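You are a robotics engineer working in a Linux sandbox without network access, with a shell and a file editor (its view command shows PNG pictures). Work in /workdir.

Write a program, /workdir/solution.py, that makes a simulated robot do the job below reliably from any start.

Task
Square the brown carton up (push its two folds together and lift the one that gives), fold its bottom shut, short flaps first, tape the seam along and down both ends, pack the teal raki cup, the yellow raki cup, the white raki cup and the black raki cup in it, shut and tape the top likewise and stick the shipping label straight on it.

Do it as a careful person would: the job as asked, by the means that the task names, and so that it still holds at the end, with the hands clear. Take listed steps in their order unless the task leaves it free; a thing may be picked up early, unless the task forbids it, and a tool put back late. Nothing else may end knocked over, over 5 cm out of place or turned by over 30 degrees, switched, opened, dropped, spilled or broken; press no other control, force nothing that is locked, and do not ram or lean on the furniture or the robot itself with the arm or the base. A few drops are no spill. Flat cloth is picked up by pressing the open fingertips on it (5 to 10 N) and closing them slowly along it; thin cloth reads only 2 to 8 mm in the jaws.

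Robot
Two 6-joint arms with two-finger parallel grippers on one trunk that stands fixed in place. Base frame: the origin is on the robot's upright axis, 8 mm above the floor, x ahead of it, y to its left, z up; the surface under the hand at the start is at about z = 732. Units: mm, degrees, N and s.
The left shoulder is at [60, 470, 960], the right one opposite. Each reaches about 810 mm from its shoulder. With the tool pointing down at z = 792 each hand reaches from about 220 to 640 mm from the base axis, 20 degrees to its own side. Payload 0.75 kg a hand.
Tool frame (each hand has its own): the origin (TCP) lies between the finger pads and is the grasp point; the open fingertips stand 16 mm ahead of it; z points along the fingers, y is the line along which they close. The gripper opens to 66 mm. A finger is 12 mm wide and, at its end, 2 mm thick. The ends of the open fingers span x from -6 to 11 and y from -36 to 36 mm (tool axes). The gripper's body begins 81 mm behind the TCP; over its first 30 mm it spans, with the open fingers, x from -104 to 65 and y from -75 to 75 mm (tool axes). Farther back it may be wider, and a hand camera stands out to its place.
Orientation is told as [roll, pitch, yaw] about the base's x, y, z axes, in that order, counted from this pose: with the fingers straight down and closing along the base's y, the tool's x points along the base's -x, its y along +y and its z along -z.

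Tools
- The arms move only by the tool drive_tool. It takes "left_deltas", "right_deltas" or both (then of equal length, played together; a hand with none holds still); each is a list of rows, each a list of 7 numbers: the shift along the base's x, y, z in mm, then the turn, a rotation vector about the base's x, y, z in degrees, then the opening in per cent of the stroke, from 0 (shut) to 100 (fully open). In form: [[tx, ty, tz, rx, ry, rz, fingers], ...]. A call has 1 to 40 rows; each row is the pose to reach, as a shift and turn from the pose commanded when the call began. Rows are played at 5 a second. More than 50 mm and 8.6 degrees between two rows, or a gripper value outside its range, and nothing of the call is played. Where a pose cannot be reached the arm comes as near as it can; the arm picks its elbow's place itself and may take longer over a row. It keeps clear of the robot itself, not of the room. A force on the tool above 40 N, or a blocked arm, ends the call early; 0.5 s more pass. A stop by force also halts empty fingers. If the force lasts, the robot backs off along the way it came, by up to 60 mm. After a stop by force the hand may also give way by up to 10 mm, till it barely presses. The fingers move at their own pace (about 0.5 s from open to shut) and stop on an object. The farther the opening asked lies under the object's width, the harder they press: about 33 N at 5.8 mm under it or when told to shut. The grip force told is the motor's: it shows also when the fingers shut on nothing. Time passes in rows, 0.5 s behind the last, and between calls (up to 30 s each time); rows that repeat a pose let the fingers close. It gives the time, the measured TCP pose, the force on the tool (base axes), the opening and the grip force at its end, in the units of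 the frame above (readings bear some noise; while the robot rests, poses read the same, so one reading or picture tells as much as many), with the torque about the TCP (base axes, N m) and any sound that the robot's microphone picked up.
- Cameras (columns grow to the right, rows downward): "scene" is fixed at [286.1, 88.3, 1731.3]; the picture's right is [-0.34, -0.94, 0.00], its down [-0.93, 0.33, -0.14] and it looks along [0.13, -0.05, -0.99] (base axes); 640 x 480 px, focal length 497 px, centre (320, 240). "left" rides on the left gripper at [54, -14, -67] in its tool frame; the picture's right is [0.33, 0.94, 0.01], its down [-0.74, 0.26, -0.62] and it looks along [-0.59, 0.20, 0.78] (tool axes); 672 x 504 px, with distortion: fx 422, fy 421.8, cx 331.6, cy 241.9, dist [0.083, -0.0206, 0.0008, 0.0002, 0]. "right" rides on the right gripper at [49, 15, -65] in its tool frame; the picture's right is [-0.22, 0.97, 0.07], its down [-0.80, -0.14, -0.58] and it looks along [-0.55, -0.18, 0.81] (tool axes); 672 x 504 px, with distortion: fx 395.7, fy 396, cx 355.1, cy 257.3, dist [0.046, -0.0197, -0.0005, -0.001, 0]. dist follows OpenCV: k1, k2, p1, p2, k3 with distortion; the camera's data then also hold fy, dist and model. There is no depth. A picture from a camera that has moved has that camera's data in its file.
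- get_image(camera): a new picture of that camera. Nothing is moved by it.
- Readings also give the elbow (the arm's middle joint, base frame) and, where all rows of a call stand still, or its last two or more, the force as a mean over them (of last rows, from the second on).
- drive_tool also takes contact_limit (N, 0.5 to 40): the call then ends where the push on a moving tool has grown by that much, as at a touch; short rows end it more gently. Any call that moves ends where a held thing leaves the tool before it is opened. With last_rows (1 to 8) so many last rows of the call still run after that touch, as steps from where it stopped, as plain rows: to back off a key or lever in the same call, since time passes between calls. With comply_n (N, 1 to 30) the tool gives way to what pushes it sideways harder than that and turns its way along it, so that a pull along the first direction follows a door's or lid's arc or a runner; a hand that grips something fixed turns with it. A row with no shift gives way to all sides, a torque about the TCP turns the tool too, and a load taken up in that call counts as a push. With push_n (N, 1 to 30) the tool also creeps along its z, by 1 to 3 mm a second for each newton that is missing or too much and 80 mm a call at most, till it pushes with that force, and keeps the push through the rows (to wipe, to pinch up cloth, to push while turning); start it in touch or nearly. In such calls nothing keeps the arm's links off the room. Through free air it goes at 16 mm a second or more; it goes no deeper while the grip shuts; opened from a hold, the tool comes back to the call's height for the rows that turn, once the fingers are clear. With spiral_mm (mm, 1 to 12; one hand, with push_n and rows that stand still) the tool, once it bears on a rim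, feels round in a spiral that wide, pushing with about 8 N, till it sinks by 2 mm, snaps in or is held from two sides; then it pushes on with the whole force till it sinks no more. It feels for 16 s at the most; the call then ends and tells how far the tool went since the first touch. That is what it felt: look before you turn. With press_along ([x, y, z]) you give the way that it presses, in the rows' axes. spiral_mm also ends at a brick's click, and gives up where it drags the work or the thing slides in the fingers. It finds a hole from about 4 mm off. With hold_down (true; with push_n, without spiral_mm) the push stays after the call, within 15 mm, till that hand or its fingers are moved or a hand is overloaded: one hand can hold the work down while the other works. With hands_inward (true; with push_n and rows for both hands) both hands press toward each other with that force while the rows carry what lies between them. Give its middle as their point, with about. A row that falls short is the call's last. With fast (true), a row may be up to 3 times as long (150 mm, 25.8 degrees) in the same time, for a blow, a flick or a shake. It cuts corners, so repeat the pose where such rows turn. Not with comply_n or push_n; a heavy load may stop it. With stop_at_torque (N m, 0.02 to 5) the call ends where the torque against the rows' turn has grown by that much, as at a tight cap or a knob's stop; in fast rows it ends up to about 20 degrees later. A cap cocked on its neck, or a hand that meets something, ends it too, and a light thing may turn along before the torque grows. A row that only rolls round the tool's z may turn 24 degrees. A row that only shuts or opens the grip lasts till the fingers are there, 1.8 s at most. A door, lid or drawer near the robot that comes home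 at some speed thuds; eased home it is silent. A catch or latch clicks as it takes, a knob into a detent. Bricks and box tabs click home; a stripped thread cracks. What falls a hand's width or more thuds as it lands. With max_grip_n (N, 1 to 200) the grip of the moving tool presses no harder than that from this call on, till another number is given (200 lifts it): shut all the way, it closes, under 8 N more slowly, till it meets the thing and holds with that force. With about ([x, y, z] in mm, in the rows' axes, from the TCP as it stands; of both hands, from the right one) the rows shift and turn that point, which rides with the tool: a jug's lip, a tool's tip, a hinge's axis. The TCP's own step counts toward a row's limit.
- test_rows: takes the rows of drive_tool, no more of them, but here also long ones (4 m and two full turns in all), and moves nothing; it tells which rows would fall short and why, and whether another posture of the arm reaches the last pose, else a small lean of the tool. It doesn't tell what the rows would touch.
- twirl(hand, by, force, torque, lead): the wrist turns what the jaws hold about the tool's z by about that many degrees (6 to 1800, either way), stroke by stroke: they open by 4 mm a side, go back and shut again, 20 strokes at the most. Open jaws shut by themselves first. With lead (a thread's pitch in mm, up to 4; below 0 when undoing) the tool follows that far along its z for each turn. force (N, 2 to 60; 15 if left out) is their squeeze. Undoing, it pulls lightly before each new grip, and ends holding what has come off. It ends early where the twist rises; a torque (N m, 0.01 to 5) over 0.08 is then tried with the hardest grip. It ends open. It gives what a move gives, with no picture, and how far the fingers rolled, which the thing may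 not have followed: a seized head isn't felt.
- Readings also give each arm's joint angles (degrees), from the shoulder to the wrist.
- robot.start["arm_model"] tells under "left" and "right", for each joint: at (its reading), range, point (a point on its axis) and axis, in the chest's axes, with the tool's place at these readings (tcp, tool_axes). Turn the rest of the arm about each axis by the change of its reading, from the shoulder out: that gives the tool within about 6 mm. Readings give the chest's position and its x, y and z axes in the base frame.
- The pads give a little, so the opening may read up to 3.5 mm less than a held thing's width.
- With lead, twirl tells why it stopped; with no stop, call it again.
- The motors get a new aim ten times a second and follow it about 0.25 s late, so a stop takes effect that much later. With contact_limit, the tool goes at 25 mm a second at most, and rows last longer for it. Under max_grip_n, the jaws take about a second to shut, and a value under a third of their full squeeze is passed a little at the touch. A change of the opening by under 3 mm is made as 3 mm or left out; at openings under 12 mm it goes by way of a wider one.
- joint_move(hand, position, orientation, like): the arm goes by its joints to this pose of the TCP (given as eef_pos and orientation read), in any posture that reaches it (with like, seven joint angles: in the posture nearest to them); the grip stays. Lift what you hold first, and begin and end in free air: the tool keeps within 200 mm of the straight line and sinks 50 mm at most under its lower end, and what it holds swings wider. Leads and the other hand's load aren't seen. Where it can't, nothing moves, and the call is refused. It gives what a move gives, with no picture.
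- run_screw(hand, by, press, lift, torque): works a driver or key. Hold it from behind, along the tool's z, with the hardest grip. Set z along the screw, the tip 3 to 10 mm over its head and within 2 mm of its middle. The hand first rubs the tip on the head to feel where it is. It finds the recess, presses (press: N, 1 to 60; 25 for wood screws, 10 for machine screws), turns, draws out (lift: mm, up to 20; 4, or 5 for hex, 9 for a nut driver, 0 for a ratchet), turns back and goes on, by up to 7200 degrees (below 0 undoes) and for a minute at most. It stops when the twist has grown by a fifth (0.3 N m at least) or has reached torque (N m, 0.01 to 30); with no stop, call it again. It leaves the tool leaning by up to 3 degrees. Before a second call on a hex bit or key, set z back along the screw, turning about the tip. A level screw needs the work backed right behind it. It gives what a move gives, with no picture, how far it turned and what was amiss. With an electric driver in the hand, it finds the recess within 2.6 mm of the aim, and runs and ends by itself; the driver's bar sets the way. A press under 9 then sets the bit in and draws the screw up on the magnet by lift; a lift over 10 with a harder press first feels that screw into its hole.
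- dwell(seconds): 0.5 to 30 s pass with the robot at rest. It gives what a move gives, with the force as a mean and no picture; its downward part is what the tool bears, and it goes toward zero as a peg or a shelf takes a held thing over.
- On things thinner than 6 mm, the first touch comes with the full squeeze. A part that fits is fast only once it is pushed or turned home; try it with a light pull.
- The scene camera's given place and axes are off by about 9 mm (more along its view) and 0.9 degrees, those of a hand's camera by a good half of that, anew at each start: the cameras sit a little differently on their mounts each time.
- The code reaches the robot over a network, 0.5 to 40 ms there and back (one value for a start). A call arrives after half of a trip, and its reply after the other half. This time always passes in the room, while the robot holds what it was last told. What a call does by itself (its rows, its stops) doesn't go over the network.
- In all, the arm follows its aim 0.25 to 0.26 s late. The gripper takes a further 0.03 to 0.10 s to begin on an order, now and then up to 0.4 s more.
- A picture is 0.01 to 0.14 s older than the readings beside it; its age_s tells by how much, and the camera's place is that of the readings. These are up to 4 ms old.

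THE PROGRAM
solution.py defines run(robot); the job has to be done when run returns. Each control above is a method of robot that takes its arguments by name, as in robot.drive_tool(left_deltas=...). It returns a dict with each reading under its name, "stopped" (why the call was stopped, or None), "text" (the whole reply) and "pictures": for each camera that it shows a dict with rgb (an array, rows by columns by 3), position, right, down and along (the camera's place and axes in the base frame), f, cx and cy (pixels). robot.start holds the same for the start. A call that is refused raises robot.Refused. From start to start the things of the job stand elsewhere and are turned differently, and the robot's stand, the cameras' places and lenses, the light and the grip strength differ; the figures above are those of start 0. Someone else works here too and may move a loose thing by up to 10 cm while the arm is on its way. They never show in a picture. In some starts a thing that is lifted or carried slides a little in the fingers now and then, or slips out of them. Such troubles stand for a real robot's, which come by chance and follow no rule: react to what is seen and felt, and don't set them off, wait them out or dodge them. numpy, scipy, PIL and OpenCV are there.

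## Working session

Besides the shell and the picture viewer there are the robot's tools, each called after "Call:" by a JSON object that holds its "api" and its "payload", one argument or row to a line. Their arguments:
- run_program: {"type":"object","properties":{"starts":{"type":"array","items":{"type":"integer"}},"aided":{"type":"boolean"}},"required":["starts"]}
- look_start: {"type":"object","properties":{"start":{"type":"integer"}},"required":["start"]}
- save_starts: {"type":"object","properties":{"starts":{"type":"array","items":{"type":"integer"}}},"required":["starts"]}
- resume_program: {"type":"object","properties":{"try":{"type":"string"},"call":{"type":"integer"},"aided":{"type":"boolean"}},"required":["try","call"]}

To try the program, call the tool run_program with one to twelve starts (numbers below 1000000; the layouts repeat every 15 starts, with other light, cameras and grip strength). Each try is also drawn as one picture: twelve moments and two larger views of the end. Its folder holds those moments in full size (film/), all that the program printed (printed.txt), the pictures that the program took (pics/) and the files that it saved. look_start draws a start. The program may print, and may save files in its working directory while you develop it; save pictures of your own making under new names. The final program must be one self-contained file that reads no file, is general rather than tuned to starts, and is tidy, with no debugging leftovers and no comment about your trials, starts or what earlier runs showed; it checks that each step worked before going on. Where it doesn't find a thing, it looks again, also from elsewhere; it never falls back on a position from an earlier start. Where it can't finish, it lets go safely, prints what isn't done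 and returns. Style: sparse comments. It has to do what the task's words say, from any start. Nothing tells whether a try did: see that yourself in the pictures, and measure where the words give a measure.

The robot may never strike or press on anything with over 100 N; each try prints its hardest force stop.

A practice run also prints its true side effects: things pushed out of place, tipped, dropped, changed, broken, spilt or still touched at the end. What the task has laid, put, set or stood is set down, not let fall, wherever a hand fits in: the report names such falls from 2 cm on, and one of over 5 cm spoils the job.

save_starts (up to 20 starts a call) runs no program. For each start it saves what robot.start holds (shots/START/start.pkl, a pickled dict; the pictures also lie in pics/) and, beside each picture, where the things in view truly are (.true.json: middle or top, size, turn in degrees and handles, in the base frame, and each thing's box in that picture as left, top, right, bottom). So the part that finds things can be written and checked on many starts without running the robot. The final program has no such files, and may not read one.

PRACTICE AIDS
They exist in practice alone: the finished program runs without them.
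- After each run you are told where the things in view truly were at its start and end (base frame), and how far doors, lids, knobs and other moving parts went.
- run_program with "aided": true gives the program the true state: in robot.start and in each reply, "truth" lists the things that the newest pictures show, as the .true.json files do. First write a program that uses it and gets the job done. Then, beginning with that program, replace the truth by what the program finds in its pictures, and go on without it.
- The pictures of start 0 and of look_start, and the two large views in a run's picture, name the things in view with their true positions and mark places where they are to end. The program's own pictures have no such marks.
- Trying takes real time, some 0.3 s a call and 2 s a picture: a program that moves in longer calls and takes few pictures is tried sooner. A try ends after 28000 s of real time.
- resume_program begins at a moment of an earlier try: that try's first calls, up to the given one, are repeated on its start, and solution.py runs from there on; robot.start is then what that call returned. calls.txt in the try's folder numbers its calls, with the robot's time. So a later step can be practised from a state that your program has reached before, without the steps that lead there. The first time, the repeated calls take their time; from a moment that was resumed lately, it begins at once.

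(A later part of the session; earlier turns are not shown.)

```bash
cd /workdir && wc -l src/* dev/*.py && ls runs | tail -20
```

```text
   147 src/10_geometry.py
   151 src/20_arm.py
   230 src/25_motion.py
    56 src/30_camera.py
    88 src/35_calibration.py
    57 src/40_carton.py
    97 src/45_vision.py
   231 src/50_things.py
   126 src/60_holds.py
   196 src/70_bench.py
   685 src/80_job.py
    23 src/90_run.py
    20 dev/base0.py
     5 dev/build.py
    27 dev/cam.py
    30 dev/data.py
    40 dev/design.py
     8 dev/ed.py
     8 dev/errs.py
    83 dev/ex.py
    33 dev/fitarm.py
    25 dev/fitarm2.py
    84 dev/fitflat.py
    26 dev/fitlag.py
     9 dev/grav.py
    11 dev/grid.py
   144 dev/hooks.py
    29 dev/kin.py
    22 dev/lag.py
     8 dev/layouts.py
  2267 dev/lib.py
    17 dev/mont.py
    20 dev/plan_view.py
    59 dev/sim.py
    17 dev/tapeplan.py
    16 dev/tcal.py
    22 dev/tfind.py
    13 dev/truths.py
    24 dev/why.py
    15 dev/world.py
  5169 total
082_start1
083_start1
084_start1
085_start1
086_start1
087_start1
088_start1
089_start1
090_start1
091_start30
091_start32
091_start33
091_start34
092_start30
092_start33
092_start34
092_start35
092_start36
092_start38
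093_start32
```

```bash
cd /workdir && cat src/90_run.py && cat exp/x.py exp/all.py dev/hooks.py dev/build.py dev/o.sh dev/s.sh
```

```text
def steps(job):
    return [("look over the table", job.survey),
            ("square the carton up", job.set_up, FOLDING),
            ("fold its bottom shut", job.shut),
            ("tape its bottom", job.tape),
            ("turn it over", job.turn_over),
            *[(f"pack the {name} cup", job.pack, name) for name in CUPS],
            ("fold its top shut", job.shut),
            ("tape its top", job.tape),
            ("stick the label on", job.stick_label),
            ("put the tape gun back", job.return_gun),
            ("take the hands away", job.rest)]


def run(robot):
    job = Job(robot)
    left = steps(job)
    try:
        while left:
            job.attempt(*left[0][1:])
            del left[0]
    except (Failed, robot.Refused) as failure:
        print(f"Stopped because {failure}. Not done:", ", ".join(step[0] for step in left))
def run(robot):
    spy,m=auto(robot,('093_start32',789))
    m.things['white']=shift(594,-138,m.table); m.things['black']=shift(380,-180,m.table); m.lost[:]=['white','black']; m.berths={'teal':vec(-34,30,0),'yellow':vec(34,30,0)}
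    def drop():
        R=m.right; m.right_cup('black'); b=vec(34,-30)
        arm,_=m.take_cup('black',[(R,cup_pinch(-1,15),[cup_berth(m.carton,b)])]); way=m.cup_way(arm,[cup_berth(m.carton,b)])
        m.move(arm.to(shift(along(m.carton.pose,[-20,0,0]))@way[0]@shift(0,0,25)@turn(0,-30)@shift(0,0,-25)@arm.grip)); m.open(arm,40); arm.hold(None)
        m.spot_packed('black'); m.spot_packed('white')
    guarded(spy,m,[('stock',m.take_stock),('drop',drop),('white',m.pack,'white')])
def run(robot):
    spy=Spy(robot); whole(spy,Job(spy))
# dev helpers, appended to the built program in experiments
import os, sys, json, pickle, time
np.set_printoptions(precision=1,suppress=True,linewidth=220)
MOTION=[]; STATE={}
_take=Motion.take
def _t(m,r): MOTION[:]=[m]; return _take(m,r)
Motion.take=_t
class Spy:
    def __init__(s,robot):
        s.r=robot; s.start=robot.start; s.Refused=robot.Refused; s.n=0; s.truth={}; s.last=robot.start; s.note(robot.start); s.f=open('out.txt','w',buffering=1); s.k=0; s.name=None; s.stops=''
    def note(s,r):
        s.fresh={t['name'].replace('brown carton ',''):t for t in r.get('truth',[]) or []}; s.truth.update(s.fresh)
    def dump(s):
        if MOTION: os.makedirs('st',exist_ok=True); pickle.dump(({k:([vars(g) for g in v] if k=='guesses' else v) for k,v in MOTION[-1].__dict__.items() if k not in('robot','left','right','arms','carton')},[a.__dict__ for a in MOTION[-1].arms],getattr(MOTION[-1],'carton',None) and vars(MOTION[-1].carton),STATE,s.n,s.truth),open(f'st/{s.n}.pkl','wb'))
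    def log(s,*a): print(f'#{s.n}',*a,file=s.f)
    def __getattr__(s,name):
        fn=getattr(s.r,name)
        def call(**kw):
            s.dump(); s.n+=1; r=fn(**kw); s.note(r)
            if 'clock' in r: s.last=r
            ex=[l for l in r['text'].split('\n') if not l.startswith(('left_','right_','chest','clock','taken','stops so far')) and 'joints allow' not in l]
            if ex and name!='test_rows': s.log('>>',' | '.join(ex)[:230])
            if name=='get_image':
                c=r['pictures'][kw['camera']]; os.makedirs('my',exist_ok=True); nm=f"my/{s.n:03d}_{s.name or ''}{kw['camera'][0]}"; s.name=None
                cv2.imwrite(nm+'.png',c['rgb'][:,:,::-1])
                d={k:(v.tolist() if isinstance(v,np.ndarray) else v) for k,v in c.items() if k!='rgb'}; d['camera']=kw['camera']
                d['state']={k:v for k,v in s.last.items() if k not in('pictures','text','truth','arm_model')}; d['truth']=s.fresh
                json.dump(d,open(nm+'.json','w'))
            return r
        return call
    def pic(s,cam,name=''):
        s.name=name+'_'; return s.get_image(camera=cam)
    def angles(s):
        g=lambda n:('%4.0f'%s.fresh[n]['now'] if n in s.fresh else '   ?')
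        return 'wall'+g('right wall')+g('left wall')+g('back wall')+' bot LRFB'+''.join(g(k+' bottom flap') for k in('left','right','front','back'))+' top'+''.join(g(k+' top flap') for k in('left','right','front','back'))
    def box(s): return truth_box(s.fresh)
def truth_box(F):
    th=F['right wall']['now'] if 'right wall' in F else F['left wall']['now'] if 'left wall' in F else 180-F['back wall']['now'] if 'back wall' in F else 90
    c,n=np.cos(np.radians(th)),np.sin(np.radians(th)); d=np.array([c,0,n]); o=np.array([n,0,-c])*1.75
    A=np.array([-95,0,3.5]);B=np.array([95,0,3.5]); P=[];Q=[]
    M={('right wall','pivot'):B,('back wall','pivot'):B+140*d,('left wall','pivot'):A+140*d,('right wall','centre'):B+70*d+o,('left wall','centre'):A+70*d-o,('back wall','centre'):140*d+[0,0,5.25],('brown carton','centre'):[0,0,1.75]}
    for e,sg in(('top',1),('bottom',-1)):
        v=np.array([0,sg,0.])
        M[f'front {e} flap','pivot']=45.7*v+[0,0,1.75]; M[f'back {e} flap','pivot']=45.7*v+140*d+[0,0,5.25]
        M[f'left {e} flap','pivot']=41.7*v+A+70*d-o; M[f'right {e} flap','pivot']=41.7*v+B+70*d+o
    for (k,f),p in M.items():
        if k in F: P.append(p);Q.append(F[k][f])
    if len(P)<3: return None,th
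    P=np.array(P,float);Q=np.array(Q,float); R=Rotation.align_vectors(Q-Q.mean(0),P-P.mean(0))[0].as_matrix()
    T=np.eye(4);T[:3,:3]=R;T[:3,3]=Q.mean(0)-R@P.mean(0); return T,th
def fmt(T): return 'None' if T is None else f"{T[:3,3].round().astype(int)}{Rotation.from_matrix(T[:3,:3]).as_euler('xyz',degrees=True).round().astype(int)}"
def report(spy,m,tag,*arms):
    s=' '.join(f"{a.name[0].upper()} e{difference(a.target,a.pose)[:3].round().astype(int)} F{a.force.round().astype(int)} w{a.width:.0f}" for a in arms)
    spy.log(tag,spy.angles(),fmt(spy.box()[0]),s)
def rect(v,T,ra,rb,s=3,step=20,gam=1.):
    A,B=np.meshgrid(np.arange(ra[0],ra[1],1/s),np.arange(rb[1],rb[0],-1/s))
    im=v.sample(at(T,np.stack([A,B,0*A],-1)),v.rgb)[:,:,::-1]; im=(255*(im/255.)**gam).astype(np.uint8).copy(); ov=im.copy()
    for x in range(int(np.ceil(ra[0]/step))*step,ra[1],step):
        k=int((x-ra[0])*s); cv2.line(ov,(k,0),(k,9999),(0,255,0)); [cv2.putText(i,str(x),(k+2,12),0,.4,(255,0,0)) for i in(ov,im)]
    for y in range(int(np.ceil(rb[0]/step))*step,rb[1],step):
        k=int((rb[1]-y)*s); cv2.line(ov,(0,k),(9999,k),(0,255,0)); [cv2.putText(i,str(y),(2,k-2),0,.4,(255,0,0)) for i in(ov,im)]
    return cv2.addWeighted(im,.7,ov,.3,0)

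NAMES=['front','right','back','left']
def true_carton(F,top=False):
    T,th=truth_box(F)
    if T is None: return None
    P=T@shift(70*cos(th),0,3.5+70*sin(th))@turn(0,90)
    g=lambda s,e:F.get(f'{NAMES[s]} {e} flap',{}).get('now',0)
    if top: return Carton(P@turn(0,180),180-th,[g(s,'top') for s in(2,1,0,3)],True)
    return Carton(P,th,[g(s,'bottom') for s in range(4)])
_st=pickle.load(open('/workdir/shots/7/start.pkl','rb'))
def loadview(png,arms):
    d=json.load(open(png[:-4]+'.json')); d['rgb']=cv2.imread(png)[:,:,::-1].copy(); cam=d['camera']
    for a in arms.values(): a.read(d['state'])
    v=View(d,arms[cam],arms['left' if cam=='right' else 'right']); v.truth=d.get('truth'); v.name=os.path.basename(png)[:-4]; v.state=d.get('state'); return v
def newarms(): return {n:Arm(n,_st) for n in('left','right')}
MOUNT={n:Arm(n,_st).mount for n in('left','right')}
def restore(robot,name,call,cls=None):
    spy=Spy(robot); job,arms,c,extra,spy.n,spy.truth=pickle.load(open(f'/workdir/runs/{name}/st/{call}.pkl','rb')); STATE.update(extra)
    first=robot.start; spy.start=_st; m=(cls or Job)(spy); spy.start=first; m.__dict__.update(job); m.carton=c and Carton(**c); MOTION[:]=[m]
    for a,d in zip(m.arms,arms): a.__dict__.update(d)
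    upgrade(m)
    return spy,m
def draw(v,lines,col=(0,255,0),im=None,k=1):
    if im is None: im=cv2.resize(v.rgb[:,:,::-1],None,fx=k,fy=k,interpolation=cv2.INTER_CUBIC)
    k=len(im)/len(v.rgb)
    for l in lines: cv2.polylines(im,[np.int32(((v.project(l)+.5)*k-.5)*16)],False,col,1,cv2.LINE_AA,4)
    return im
def wire(boxes): return [at(p,np.array([[-1,-1,0],[1,-1,0],[1,1,0],[-1,1,0],[-1,-1,0]])*h) for p,h in boxes]
def true_pose(T,name):
    t=T.get({'gun':'red tape gun','label':'shipping label'}.get(name,name+' raki cup'))
    if not t: return None
    if name=='gun': return place(*t['centre'],t['yaw'])@shift(-92.7,-17.6,0)
    if name=='label': return place(*t['centre'],wrap(t['yaw']+90,180))
    return shift(*t['centre'][:2],t['foot_top_z'][0])
def gauge(m):
    if 'g' not in STATE:
        c=true_carton(m.robot.truth); STATE['g']=m.carton.pose@inv(c.pose) if c else np.eye(4)
        STATE['g']=shift(origin(m.carton.pose)-origin(c.pose)) if c else np.eye(4)
    return STATE['g']
def off(m,name,pose):
    t=true_pose(m.robot.truth,name)
    return None if t is None or pose is None else difference(gauge(m)@t,pose)[[0,1,2,5]]
def coff(m,c):
    if not m.robot.truth: return ''
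    t=true_carton(m.robot.fresh,STATE.get('top',False))
    return t and f"off{difference(gauge(m)@t.pose,c.pose)} true {t.shear:.0f} {t.folds}"
def rep(m,tag,*arms): report(m.robot,m,tag,*(arms or m.arms))
import traceback
SHORT='survey square shut tape turn teal yellow white black shut2 tape2 label home rest'.split()
def retried(m,e): m.robot.log('RETRY',e,[f.name+str(f.lineno) for f in traceback.extract_tb(e.__traceback__)][1:]); m.robot.pic('scene','fail')
def guarded(spy,m,todo):
    try:
        for name,*step in todo:
            spy.log('=====',name,'t',spy.last['clock']); m.attempt(*step)
    except (Failed,spy.Refused) as e: spy.log('FAILED',e)
    spy.log('END t',spy.last['clock'],'cpu',round(time.process_time())); spy.dump()
def whole(spy,m,first='survey',last='rest'): guarded(spy,m,[(n,*s[1:]) for n,s in zip(SHORT,steps(m))][SHORT.index(first):SHORT.index(last)+1])
def upgrade(m):
    for a in m.arms:
        if a.load is None: a.load=(0,np.zeros(3))
    m.guesses=[Carton(**g) for g in m.guesses] or [m.carton]
def auto(robot,*points):
    "restores whichever of the points this try was resumed from"
    def miss(p):
        arms=pickle.load(open(f'/workdir/runs/{p[0]}/st/{p[1]}.pkl','rb'))[1]
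        return sum(norm(origin(a['told'])-robot.start[a['name']+'_eef_pos']) for a in arms)
    return restore(robot,*min(points,key=miss))
def true_grip(m,T=None):
    g=(T or m.robot.truth)['red tape gun']; P=inv(m.left.pose)@STATE['g']; h=at(P,g['handles'][0]); c=at(P,g['centre'])
    T=shift(h); T[:3,:3]=Rotation.align_vectors([c-h,np.cross(c-h,-Y)],[[92.7,17.6,0],Z],weights=[np.inf,1])[0].as_matrix(); return inv(T)
def gfmt(G): return f"x{G[0,3]:.0f} y{G[1,3]:.0f} z{G[2,3]:.0f} p{atan2(-G[2,2],G[0,2]):.1f}"
def rollerlog(m,tag,seen):
    spy,L=m.robot,m.left; c=true_carton(spy.fresh,STATE.get('top',False))
    if c is None or 'red tape gun' not in spy.fresh: return spy.log(tag,'F',L.force.round(),'w',L.width)
    c.pose=STATE['g']@c.pose; G=inv(seam_of(c))@L.pose@inv(true_grip(m))
    spy.log(tag,seen.round(),'true',at(G,ROLLER).round(),f'lean{-atan2(G[0,0],-G[2,0]):.0f}','F',L.force.round(),np.r_[origin(c.pose)[:2],heading(c.pose),c.shear,c.folds[::2].min()].round())
def lablog(m,tag,spot=None):
    if not m.robot.truth: return
    m.picture(m.right); t=m.robot.fresh.get('shipping label'); G=STATE['g']
    m.robot.log(tag,t and (at(inv(m.right.pose)@G,t['centre']).round(),spot is not None and at(inv(spot)@G,t['centre']).round(),round(wrap(t['yaw']+90-heading(m.things['label'] if spot is None else spot),180),1),t['tilt']),m.right.width)
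def cuplog(m,name,T=np.eye(4)):
    t=m.robot.truth.get(name+' raki cup'); return t and f"true {at(inv(T)@STATE['g'],t['centre']).round()} {t['tilt']} {t['yaw']}"
import sys,glob
parts=[''.join(l for l in open(f) if len(sys.argv)>1 or '# DEV' not in l).strip('\n') for f in sorted(glob.glob('/workdir/src/*.py'))]
if len(sys.argv)>1: parts+=[open('/workdir/dev/hooks.py').read()]+[open(f).read() for f in sys.argv[1:]]
open('/workdir/solution.py','w').write('\n\n\n'.join(parts)+'\n')
open('/workdir/dev/lib.py','w').write('\n\n\n'.join([open(f).read() for f in sorted(glob.glob('/workdir/src/*.py'))]+[open('/workdir/dev/hooks.py').read()]))
#!/bin/bash
# usage: o.sh run_glob [from-section] : compact log
for d in /workdir/runs/$1; do echo "--- $(basename $d)"; sed -n "/===== ${2:-}/,\$p" $d/out.txt | sed -E 's/ +/ /g; s/\[ /[/g; s/ \]/]/g; s/ (bot LRFB|top)( (-?[01]|\?)){4}( |$)/ /g; s/ top( (-?[01]|\?)){4} / /; s/np.float64//g; s/ wall( (89|90|91|\?)){3} bot LRFB( (89|90|91|\?)){4} top/ top/; s/\.( |\])/\1/g; s/\.0 / /g' | sed -E '/>> heard:[^|]*$/{s/#[0-9]+ >> heard: /(/;s/$/)/;N;s/\n/ /}'; grep -A30 Traceback $d/printed.txt | tail -6; done
#!/bin/bash
# one line per try: last section, failure, stops
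for d in /workdir/runs/$1; do echo "$(basename $d): $(grep ===== $d/out.txt | tail -1 | cut -d' ' -f1,3) $(grep -E 'FAILED|RETRY' $d/out.txt | cut -c1-260) $(grep END $d/out.txt)"; grep '>>' $d/out.txt | grep -vE '>> heard: (rip|snap|, )*$' | cut -c1-170 | head -${2:-4}; grep -A30 Traceback $d/printed.txt | tail -4; done
```

```bash
cd /workdir && cat src/10_geometry.py src/20_arm.py src/25_motion.py
```

```text
import itertools
from collections import namedtuple
from contextlib import suppress

import cv2
import numpy as np
from scipy import ndimage
from scipy.optimize import least_squares
from scipy.signal import fftconvolve
from scipy.sparse.csgraph import dijkstra
from scipy.spatial.transform import Rotation

X, Y, Z = np.eye(3)


class Failed(Exception):
    """A step of the job could not be done."""


# ---------------------------------------------------------------- geometry

def sin(degrees):
    return np.sin(np.radians(degrees))


def cos(degrees):
    return np.cos(np.radians(degrees))


def atan2(y, x):
    return np.degrees(np.arctan2(y, x))


def wrap(degrees, period=360):
    return (degrees + period / 2) % period - period / 2


def norm(v):
    return np.linalg.norm(v, axis=-1)


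def unit(v):
    v = np.asarray(v, float)
    return v / np.maximum(norm(v), 1e-9)[..., None]


def vec(*values):
    return np.stack(np.broadcast_arrays(*values), -1).astype(float)


def grid(*axes):
    return vec(*np.meshgrid(*axes, indexing="ij"))


def shift(*v):
    v = np.asarray(v[0], float) if len(v) == 1 else vec(*v)
    T = np.tile(np.eye(4), v.shape[:-1] + (1, 1))
    T[..., :3, 3] = v
    return T


def turn(axis, degrees):
    """A turn about coordinate axis 0, 1 or 2."""
    i, j = (axis + 1) % 3, (axis + 2) % 3
    T = np.tile(np.eye(4), np.shape(degrees) + (1, 1))
    T[..., i, i] = T[..., j, j] = cos(degrees)
    T[..., j, i] = sin(degrees)
    T[..., i, j] = -T[..., j, i]
    return T


def place(x, y, z, yaw):
    return shift(x, y, z) @ turn(2, yaw)


def inv(T):
    return np.linalg.inv(T)


def origin(T):
    return T[..., :3, 3].copy()


def along(T, directions):
    return np.asarray(directions, float) @ np.swapaxes(T[..., :3, :3], -1, -2)


def at(T, points):
    return along(T, points) + (origin(T) if np.ndim(points) == 1 else origin(T)[..., None, :])


def heading(T):
    return atan2(T[..., 1, 0], T[..., 0, 0])


def frame(point, z, x):
    """The pose at point with that z axis and its x axis as near to x as can be."""
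    z = unit(z)
    x = unit(x - z * np.dot(x, z))
    T = shift(point)
    T[:3, :3] = np.c_[x, np.cross(z, x), z]
    return T


def difference(A, B):
    """The shift and the turn, in base axes, that take pose A to pose B."""
    turned = Rotation.from_matrix(B[:3, :3] @ A[:3, :3].T).as_rotvec(degrees=True)
    return np.r_[origin(B) - origin(A), turned]


def nudged(T, delta):
    out = shift(origin(T) + delta[..., :3])
    out[..., :3, :3] = Rotation.from_rotvec(delta[..., 3:], degrees=True).as_matrix() @ T[..., :3, :3]
    return out


def distance(A, B):
    d = difference(A, B)
    return max(norm(d[:3]), 4 * norm(d[3:]))


def between(A, B, count):
    return nudged(A, np.linspace(0, 1, count + 1)[1:, None] * difference(A, B))


def box(pose, low, high):
    """A box as the pose of its middle and its half sizes."""
    return pose @ shift(np.add(low, high) / 2), np.subtract(high, low) / 2


def gap_to(boxes, points):
    gaps = np.full(points.shape[:-1], np.inf)
    for pose, half in boxes:
        beyond = np.abs(at(inv(pose), points)) - half
        gaps = np.minimum(gaps, norm(np.maximum(beyond, 0)) + np.minimum(beyond.max(-1), 0))
    return gaps


def hidden(boxes, points, eye):
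    """Which of the points the boxes hide from the eye."""
    out = np.zeros(points.shape[:-1], bool)
    for pose, half in boxes:
        local = at(inv(pose), points)
        ray = at(inv(pose), eye) - local + 1e-9
        a, b = (-half - local) / ray, (half - local) / ray
        out |= np.minimum(a, b).max(-1).clip(0) < np.maximum(a, b).min(-1).clip(None, 1)
    return out
# -------------------------------------------------------------------- arms

UPPER_ARM = vec(59.55, 0, 300)
FOREARM = 300.0
HAND = 199.8
STROKE = 66.0
TIP = vec(1.5, 0, 16)
LIMITS = np.array([[-175, 175], [-104, 70], [14, 178], [-175, 175], [-105, 126], [-175, 175]])
# The soft joints: degrees lost to friction, then per N m: more friction, own weight, load.
LAG = vec(0.26, 0.2, 0.25, 0.16, 0.15, 0.33)
RUB = vec(0.1, 0.078, 0.058, 0.1, 0.1, 0.1)
SAG = vec(0, 0.158, 0.155, 0.62, 0.3, 1.0)
GIVE = vec(1.1, 0.2, 0.22, 0.8, 0.45, 1.5)
# Shapes as balls (x, y, z, radius).
FINGER_SHAPE = np.array([[1.5, 2, 10, 6], [1.5, 4, -2, 9], [1.5, 7, -16, 13], [-10, 12, -38, 16], [13, 12, -38, 16]])
HAND_SHAPE = np.array([[x, y, -78, 18] for x in (-13, 15) for y in (-60, -30, 0, 30, 60)] + [
    [-50, 0, -125, 25], [-94, 0, -115, 32], [0, -15, -115, 35], [0, 15, -115, 35], [0, 0, -160, 40], [0, 0, -200, 45]])
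FOREARM_SHAPE = np.array([[0, 0, z, 42] for z in range(0, 300, 50)])

Leg = namedtuple("Leg", "arm poses opening pushes")


def pointing(point, head, pitch, roll=0):
    """The hand with its fingertips at point; without roll, they stand side by side."""
    return shift(point) @ turn(2, head) @ turn(1, 90 + pitch) @ turn(2, roll) @ shift(-TIP)


def camera_place(picture):
    return frame(picture["position"], picture["along"], np.array(picture["right"]))


class Arm:
    """One arm's kinematics. Joint angles are the motors', poses are the true ones."""

    def __init__(self, name, start):
        self.name = name
        self.sign = -1 if name == "left" else 1
        self.shoulder = np.add(start["chest position"], start["arm_model"][name]["point"][1])
        self.offsets = np.zeros(6)
        self.base_error = np.zeros(3)
        self.camera_error = np.zeros(6)
        self.white = vec(200, 200, 200)
        self.hold(None)
        self.read(start)
        self.mount = inv(self.told) @ camera_place(start["pictures"][name])
        self.opening = self.width
        self.halt()

    def read(self, reply):
        name = self.name
        self.told = shift(reply[name + "_eef_pos"])
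        turned = Rotation.from_euler("xyz", reply[name + "_orientation"], degrees=True)
        self.told[:3, :3] = turned.as_matrix() @ np.diag([-1, 1, -1])
        angles = np.delete(reply[name + "_joint angles"], 2)
        self.q = self.solve(self.told, np.sign(angles[4])) if abs(angles[4]) > 3 else angles
        self.width = reply[name + "_width"]
        self.force = np.array(reply[name + "_ft_force"])

    def hold(self, name, grip=np.eye(4), balls=(), weight=0, middle=(0, 0, 0)):
        """Notes what the hand holds; the grip, the balls of its shape and its middle are in the thing's frame."""
        balls = np.reshape(balls, (-1, 4))
        self.held, self.grip = name, grip
        self.held_shape = np.c_[at(inv(grip), balls[:, :3]), balls[:, 3]]
        self.load = (weight, at(inv(grip), middle))

    def halt(self):
        """The arm is now told to stay about where it is."""
        self.goal, self.sense, self.push = self.q, np.zeros(6), np.zeros(6)
        self.aim = self.command(self.q, self.sense, self.push)
        self.anchored = False

    def links(self, q):
        upper = shift(self.shoulder) @ turn(2, self.sign * q[..., 0]) @ turn(1, q[..., 1])
        fore = upper @ shift(UPPER_ARM) @ turn(1, q[..., 2])
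        wrist = fore @ shift(0, 0, FOREARM) @ turn(2, self.sign * q[..., 3])
        tool = wrist @ turn(1, q[..., 4]) @ turn(2, self.sign * q[..., 5]) @ shift(0, 0, HAND)
        return upper, fore, wrist, tool

    def solve(self, T, bent):
        """The ideal arm's joint angles for a pose, with the wrist bent one way (1) or the other (-1)."""
        w = at(T, [0, 0, -HAND]) - self.shoulder
        a, b = norm(UPPER_ARM), FOREARM
        d = np.clip(norm(w), 50, a + b - 1e-3)
        waist, lean = atan2(w[..., 1], w[..., 0]), atan2(norm(w[..., :2]), w[..., 2])
        upper = lean - np.degrees(np.arccos((a * a + d * d - b * b) / (2 * a * d))) - atan2(*UPPER_ARM[::2])
        fore = lean + np.degrees(np.arccos((b * b + d * d - a * a) / (2 * b * d)))
        M = turn(1, -fore) @ turn(2, -waist) @ T
        roll, twist = atan2(bent * M[..., 1, 2], bent * M[..., 0, 2]), atan2(bent * M[..., 2, 1], -bent * M[..., 2, 0])
        bend = bent * atan2(norm(M[..., :2, 2]), M[..., 2, 2])
        return vec(self.sign * waist, upper, fore - upper, self.sign * roll, bend, self.sign * twist)

    def fk(self, q):
        return shift(self.base_error) @ self.links(q + self.offsets)[3]

    def camera(self, q, mount):
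        return self.fk(q) @ nudged(mount, self.camera_error)

    def ik(self, T, bent=None):
        bent = bent or np.sign(self.goal[4] + self.offsets[4])
        return self.solve(shift(-self.base_error) @ T, bent) - self.offsets

    @staticmethod
    def margin(q):
        """Degrees left to the nearest joint stop, to the stretched elbow or to the straight wrist."""
        return np.minimum(np.minimum(q - LIMITS[:, 0], LIMITS[:, 1] - q).min(-1), np.abs(q[..., 4]) - 5)

    def shape(self, q, opening):
        """The middles and radii of balls that make up the forearm, the hand and what it holds."""
        _, fore, _, tool = self.links(q + self.offsets)
        finger = FINGER_SHAPE + [0, opening / 2, 0, 0]
        hand = np.vstack([finger, finger * [1, -1, 1, 1], [54, 14 * self.sign, -75, 20], HAND_SHAPE, self.held_shape])
        middles = np.concatenate([at(tool, hand[:, :3]), at(fore, FOREARM_SHAPE[:, :3])], -2)
        return middles + self.base_error, np.r_[hand[:, 3], FOREARM_SHAPE[:, 3]]

    def command(self, q, sense, push):
        """The pose to ask for so that the joints come to q and the tool exerts push (N, N mm)."""
        upper, fore, wrist, tool = self.links(q)
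        s = self.sign
        axes = np.array([s * Z, upper[:3, 1], upper[:3, 1], s * fore[:3, 2], wrist[:3, 1], s * tool[:3, 2]])
        pivots = np.array([origin(T) for T in (upper, upper, fore, wrist, wrist, wrist)])

        def torque(point, force, last=5):
            return (np.cross(point - pivots, force) * axes).sum(1) * (np.arange(6) <= last) / 1000

        weight = (torque(at(upper, [21, 0, 228]), -7.8 * Z, 1) + torque(at(fore, [0, 0, 187]), -7.2 * Z, 2)
                  + torque(at(tool, [-10, 0, -95]), -7.8 * Z))
        load = torque(origin(tool), push[:3]) + axes @ push[3:] / 1000
        load += torque(at(tool, self.load[1]), self.load[0] * Z)
        return self.links(q - SAG * weight + GIVE * load + (LAG + RUB * np.abs(load - weight)) * sense)[3]

    def strength(self, direction):
        """The hardest push that way which the arm does not take for being blocked."""
        slack, taut = [origin(self.command(self.goal, self.sense, np.r_[f * direction, 0, 0, 0])) for f in (0, 10)]
        return 10 * 57 / norm(taut - slack)

    def to(self, poses, opening=None, push=(0, 0, 0)):
        """A leg for Motion.move through the poses, with the fingers the way round that they are now."""
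        poses = np.reshape(poses, (-1, 4, 4))
        if poses[0, :3, 0] @ self.target[:3, 0] < 0:
            poses = poses @ turn(2, 180)
        pushes = np.zeros((len(poses), 6))
        pushes[:, :np.shape(push)[-1]] = push
        return Leg(self, poses, self.opening if opening is None else opening, pushes)

    @property
    def pose(self):
        return self.fk(self.q)

    @property
    def target(self):
        return self.fk(self.goal)
# ------------------------------------------------------------------ motion

def shape_gap(a, b):
    return (norm(a[0][..., :, None, :] - b[0][..., None, :, :]) - a[1][:, None] - b[1]).min((-1, -2))


def route(start, end, detours, weights, clearance, wanted):
    """The shortest way by some of the detours that keeps the wanted clearance, but near its ends."""
    nodes = np.vstack([start, end, detours])
    first, last = clearance(nodes[:2]) - 2

    def free(q):
        near_ends = np.minimum(first + 0.1 * norm((q - start) * weights), last + 0.1 * norm((q - end) * weights))
        return clearance(q) >= np.minimum(wanted, near_ends)

    nodes = nodes[free(nodes) | (np.arange(len(nodes)) < 2)]
    lengths = norm((nodes[:, None] - nodes) * weights) + 10
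    checked = set()
    for _ in range(1500):
        before = dijkstra(lengths, indices=1, return_predecessors=True)[1]
        if before[0] < 0:
            break
        way = [0]
        while way[-1] != 1:
            way.append(before[way[-1]])
        for a, b in set(zip(way, way[1:])) - checked:
            if not free(np.linspace(nodes[a], nodes[b], int(lengths[a, b] / 12) + 3)[1:-1]).all():
                lengths[a, b] = lengths[b, a] = 0
                break
            checked.add((a, b))
        else:
            return nodes[way]
    return None


class Motion:
    """Moves the arms through a room that is known as named lists of boxes."""

    def __init__(self, robot):
        self.robot = robot
        self.left, self.right = self.arms = [Arm(name, robot.start) for name in ("left", "right")]
        self.room = {"trunk": [box(np.eye(4), [-400, -650, 780], [200, 650, 840]),
                               box(np.eye(4), [-400, -650, 600], [110, 650, 780])]}
        self.heard = ""
        self.random = np.random.default_rng(0)

    def take(self, reply):
        self.heard += " ".join(line for line in reply["text"].split("\n") if line.startswith("heard"))
        for arm in self.arms:
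            arm.read(reply)
        return reply

    def other(self, arm):
        return self.right if arm is self.left else self.left

    def obstacles(self, ignore=()):
        return [b for name, boxes in self.room.items() if name not in ignore for b in boxes]

    def clearance(self, arm, q, opening, ignore=()):
        shape, other = arm.shape(q, opening), self.other(arm)
        gap = (gap_to(self.obstacles(ignore), shape[0]) - shape[1]).min(-1)
        return gap if "arm" in ignore else np.minimum(gap, shape_gap(shape, other.shape(other.goal, other.opening)))

    def rate(self, arm, poses, opening, ignore=(), rolls=(0, 180)):
        """How easily the hand passes through the poses (below 0: not), and its joint angles at the first."""
        poses = np.reshape(poses, (-1, 4, 4))
        dense = np.concatenate([poses[:1]] + [between(A, B, int(distance(A, B) / 15) + 1)
                                              for A, B in zip(poses, poses[1:])])
        rated = []
        for roll, bent in itertools.product(rolls, (1, -1)):
            q = arm.ik(dense @ turn(2, roll), bent)
            ease = min(arm.margin(q).min(), 45 - np.abs(np.diff(q, axis=0)).max(initial=0), 15)
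            if ease > 0:
                ease = min(ease, self.clearance(arm, q, arm.width if arm.held else opening, ignore).min())
            rated.append((ease - roll / 60 - 0.01 * np.abs(q[0] - arm.goal).max(), ease, q[0]))
        return max(rated, key=lambda r: r[0])[1:]

    def choose(self, arm, options, opening, ignore=(), rolls=(0, 180)):
        """Of {key: poses}, the easiest one's key and first joint angles; earlier ones and near ones go first."""
        rated = []
        for rank, (key, poses) in enumerate(options.items()):
            ease, q = self.rate(arm, poses, opening, ignore, rolls)
            if ease > 0:
                rated.append((ease - 4 * rank / len(options) - 0.01 * np.abs(q - arm.goal).max(), key, q))
        if not rated:
            raise Failed(f"the {arm.name} hand has no room to work")
        return max(rated, key=lambda r: r[0])[1:]

    def play(self, paths, **options):
        """Plays rows of (joint angles, opening, push) on one arm or on both."""
        self.heard = ""
        state = {arm: (arm.aim, arm.goal, arm.sense, arm.opening, arm.push) for arm in paths}
        rows = []
        for k in range(max(len(path) for path in paths.values())):
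            before, state = state, {}
            for arm, path in paths.items():
                q, opening, push = path[min(k, len(path) - 1)]
                sense = np.clip(before[arm][2] + (q - before[arm][1]) / 0.08, -1, 1)
                state[arm] = (arm.command(q, sense, push), q, sense, opening, push)
            parts = int(max(distance(before[arm][0], state[arm][0]) for arm in paths) / 33) + 1
            aims = {arm: between(before[arm][0], state[arm][0], parts) for arm in paths}
            rows += [{arm: (aims[arm][i],) + state[arm][1:] for arm in paths} for i in range(parts)]
        for first in range(0, len(rows), 40):
            batch = rows[first:first + 40]
            deltas = {arm.name + "_deltas": [
                np.r_[difference(arm.aim, row[arm][0]), np.clip(row[arm][3] / STROKE * 100, 0, 100)].tolist()
                for row in batch] for arm in paths}
            reply = self.take(self.robot.drive_tool(**deltas, **options))
            for arm in paths:
                arm.aim, arm.goal, arm.sense, arm.opening, arm.push = batch[-1][arm]
            short = [arm for arm in paths if arm.name + " hand out of reach" in reply["text"]]
            for arm in short:
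                arm.anchored = False
            if reply["stopped"] or any(distance(arm.pose, arm.target) > 20 for arm in short):
                for arm in paths:
                    arm.halt()
                raise Failed(reply["stopped"] or "a hand fell short")

    def move(self, *legs, step=25, **options):
        """Moves the hands along their legs together, by up to step mm a row."""
        paths = {leg.arm: [] for leg in legs}
        here = {leg.arm: leg.arm.target for leg in legs}
        for k in range(len(legs[0].poses)):
            count = int(max(distance(here[leg.arm], leg.poses[k]) for leg in legs) / step) + 1
            for arm, poses, opening, pushes in legs:
                angles = arm.ik(between(here[arm], poses[k], count))
                if arm.margin(angles).min() < min(-2, arm.margin(arm.goal) - 1):
                    raise Failed(f"the {arm.name} hand cannot reach {origin(poses[k]).round()}")
                paths[arm] += [(q, opening, pushes[k]) for q in angles]
                here[arm] = poses[k]
        self.play(paths, **options)

    def open(self, arm, opening, **options):
        self.play({arm: [(arm.goal, opening, arm.push)] * 3}, **options)

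    def grasp(self, arm, what, least, most, force=200):
        self.open(arm, 0, max_grip_n=force)
        self.robot.log('grasp', what, arm.name, arm.width)  # DEV
        if not least <= arm.width <= most:
            raise Failed(f"the {arm.name} hand missed the {what}")

    def back_off(self, arm):
        """Lets go of a flap and draws the hand back from whatever it touches."""
        if self.clearance(arm, arm.goal, arm.width) < 20:
            self.move(arm.to(arm.pose), step=10)
            if not arm.held and arm.width > arm.opening + 1:
                self.open(arm, min(arm.width + 18, STROKE))
            ways = [arm.target @ shift(0, 0, -70), shift(0, 0, 30) @ arm.target @ shift(0, 0, -40), shift(0, 0, 60) @ arm.target]
            self.move(arm.to(max(ways, key=lambda pose: min(arm.margin(arm.ik(pose)), 1))), step=8)

    def way(self, arm, end, opening, ignore):
        """Joint angles that lead clear of everything from where the arm is to end."""
        detours = [arm.ik(shift(0, 0, up) @ arm.fk(q) @ shift(0, 0, -back), np.sign(q[4]))
                   for q in (arm.goal, end) for up in (0, 40, 100, 180) for back in (0, 40, 100)]
        mixed = arm.goal + (end - arm.goal) * self.random.uniform(0, 1, (150, 6))
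        mixed += self.random.normal([-5, -15, -5, 0, 0, 0], [15, 15, 15, 15, 20, 15], mixed.shape)
        detours = np.vstack([detours, mixed])
        for wanted in (30, 15, 5):
            found = route(arm.goal, end, detours[arm.margin(detours) > 2], vec(9, 9, 7, 3, 4, 2),
                          lambda q: self.clearance(arm, q, max(opening, arm.width), ignore), wanted)
            if found is not None:
                return found
        raise Failed(f"the {arm.name} hand finds no free way")

    def go(self, arm, end, opening=None, ignore=(), step=7):
        """Takes the arm to these joint angles by a free way."""
        opening = arm.opening if opening is None else opening
        nodes = self.way(arm, end, opening, ignore)
        angles = []
        for a, b in zip(nodes, nodes[1:]):
            share = np.linspace(0, 1, int(np.abs(b - a).max() / step) + 2)[1:]
            q = a + share[:, None] * (b - a)
            if a[4] * b[4] < 0:
                # A straight wrist cannot tell roll from twist, so both rest while it passes through.
                q = np.linspace(a, b, 2 * len(q) + 1)[1:]
                moving = np.cumsum(np.r_[np.abs(q[:-1, 4]) > 10, True])
                q[:, 3::2] = a[3::2] + np.outer(moving / moving[-1], (b - a)[3::2])
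                q = q[np.abs(q[:, 4]) > 2]
            angles += list(q)
        self.play({arm: [(q, opening, np.zeros(6)) for q in angles]})
        if not arm.anchored or np.abs(arm.q - end).max() > 8:
            self.anchor(arm)

    def reach(self, arm, options, opening, touching=(), rolls=(0, 180), step=7):
        """Goes to where a list of poses begins, or the easiest of {key: poses}, ready to follow it."""
        key, q = self.choose(arm, options if isinstance(options, dict) else {0: options}, opening, touching, rolls)
        self.go(arm, q, opening, step=step)
        return key

    def anchor(self, arm):
        """Rows count from the commanded pose, so make that a known one."""
        aim = arm.command(arm.goal, arm.sense, arm.push)
        angles = Rotation.from_matrix(aim[:3, :3] @ np.diag([-1, 1, -1])).as_euler("xyz", degrees=True)
        try:
            self.take(self.robot.joint_move(hand=arm.name, position=origin(aim).tolist(),
                                            orientation=angles.tolist(), like=np.insert(arm.goal, 2, 0).tolist()))
            arm.aim, arm.anchored = aim, True
        except self.robot.Refused:
            arm.aim = arm.command(arm.q, arm.sense, arm.push)
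        if np.abs(arm.q - arm.goal).max() > 20:
            arm.halt()
            raise Failed(f"the {arm.name} arm did not get to its place")

    def face(self, arm, target, offset, opening=STROKE):
        """Turns the hand's camera on the target from about that offset."""
        stray = np.vstack([np.zeros(3), self.random.normal(0, 25, (20, 3)), self.random.normal(0, 70, (60, 3))])
        cameras = np.array([frame(target + eye, -eye, vec(0.3, 0.2, 1)) for eye in offset + stray])
        poses = cameras[:, None] @ turn(2, np.arange(0, 360, 20)) @ turn(0, -10) @ inv(arm.mount)
        q = np.array([arm.ik(poses, bent) for bent in (1, -1)])
        cost = (norm((q - arm.goal) * [1, 1, 1, 0.5, 0.5, 0.4]) * 0.3 + norm(stray)[:, None])[arm.margin(q) > 6]
        q = q[arm.margin(q) > 6]
        free = self.clearance(arm, q, opening) > 20
        if not free.any():
            raise Failed(f"the {arm.name} hand cannot look at {np.round(target)}")
        self.go(arm, q[free][cost[free].argmin()], opening)

    def settle(self, arm):
        for _ in range(4):
            before = arm.told
            self.take(self.robot.dwell(seconds=0.5))
            if distance(before, arm.told) < 0.6:
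                return

    def picture(self, arm):
        self.settle(arm)
        return View(self.robot.get_image(camera=arm.name)["pictures"][arm.name], arm, self.other(arm))

    def look(self, arm, target, offset, opening=STROKE):
        self.face(arm, target, offset, opening)
        return self.picture(arm)
```

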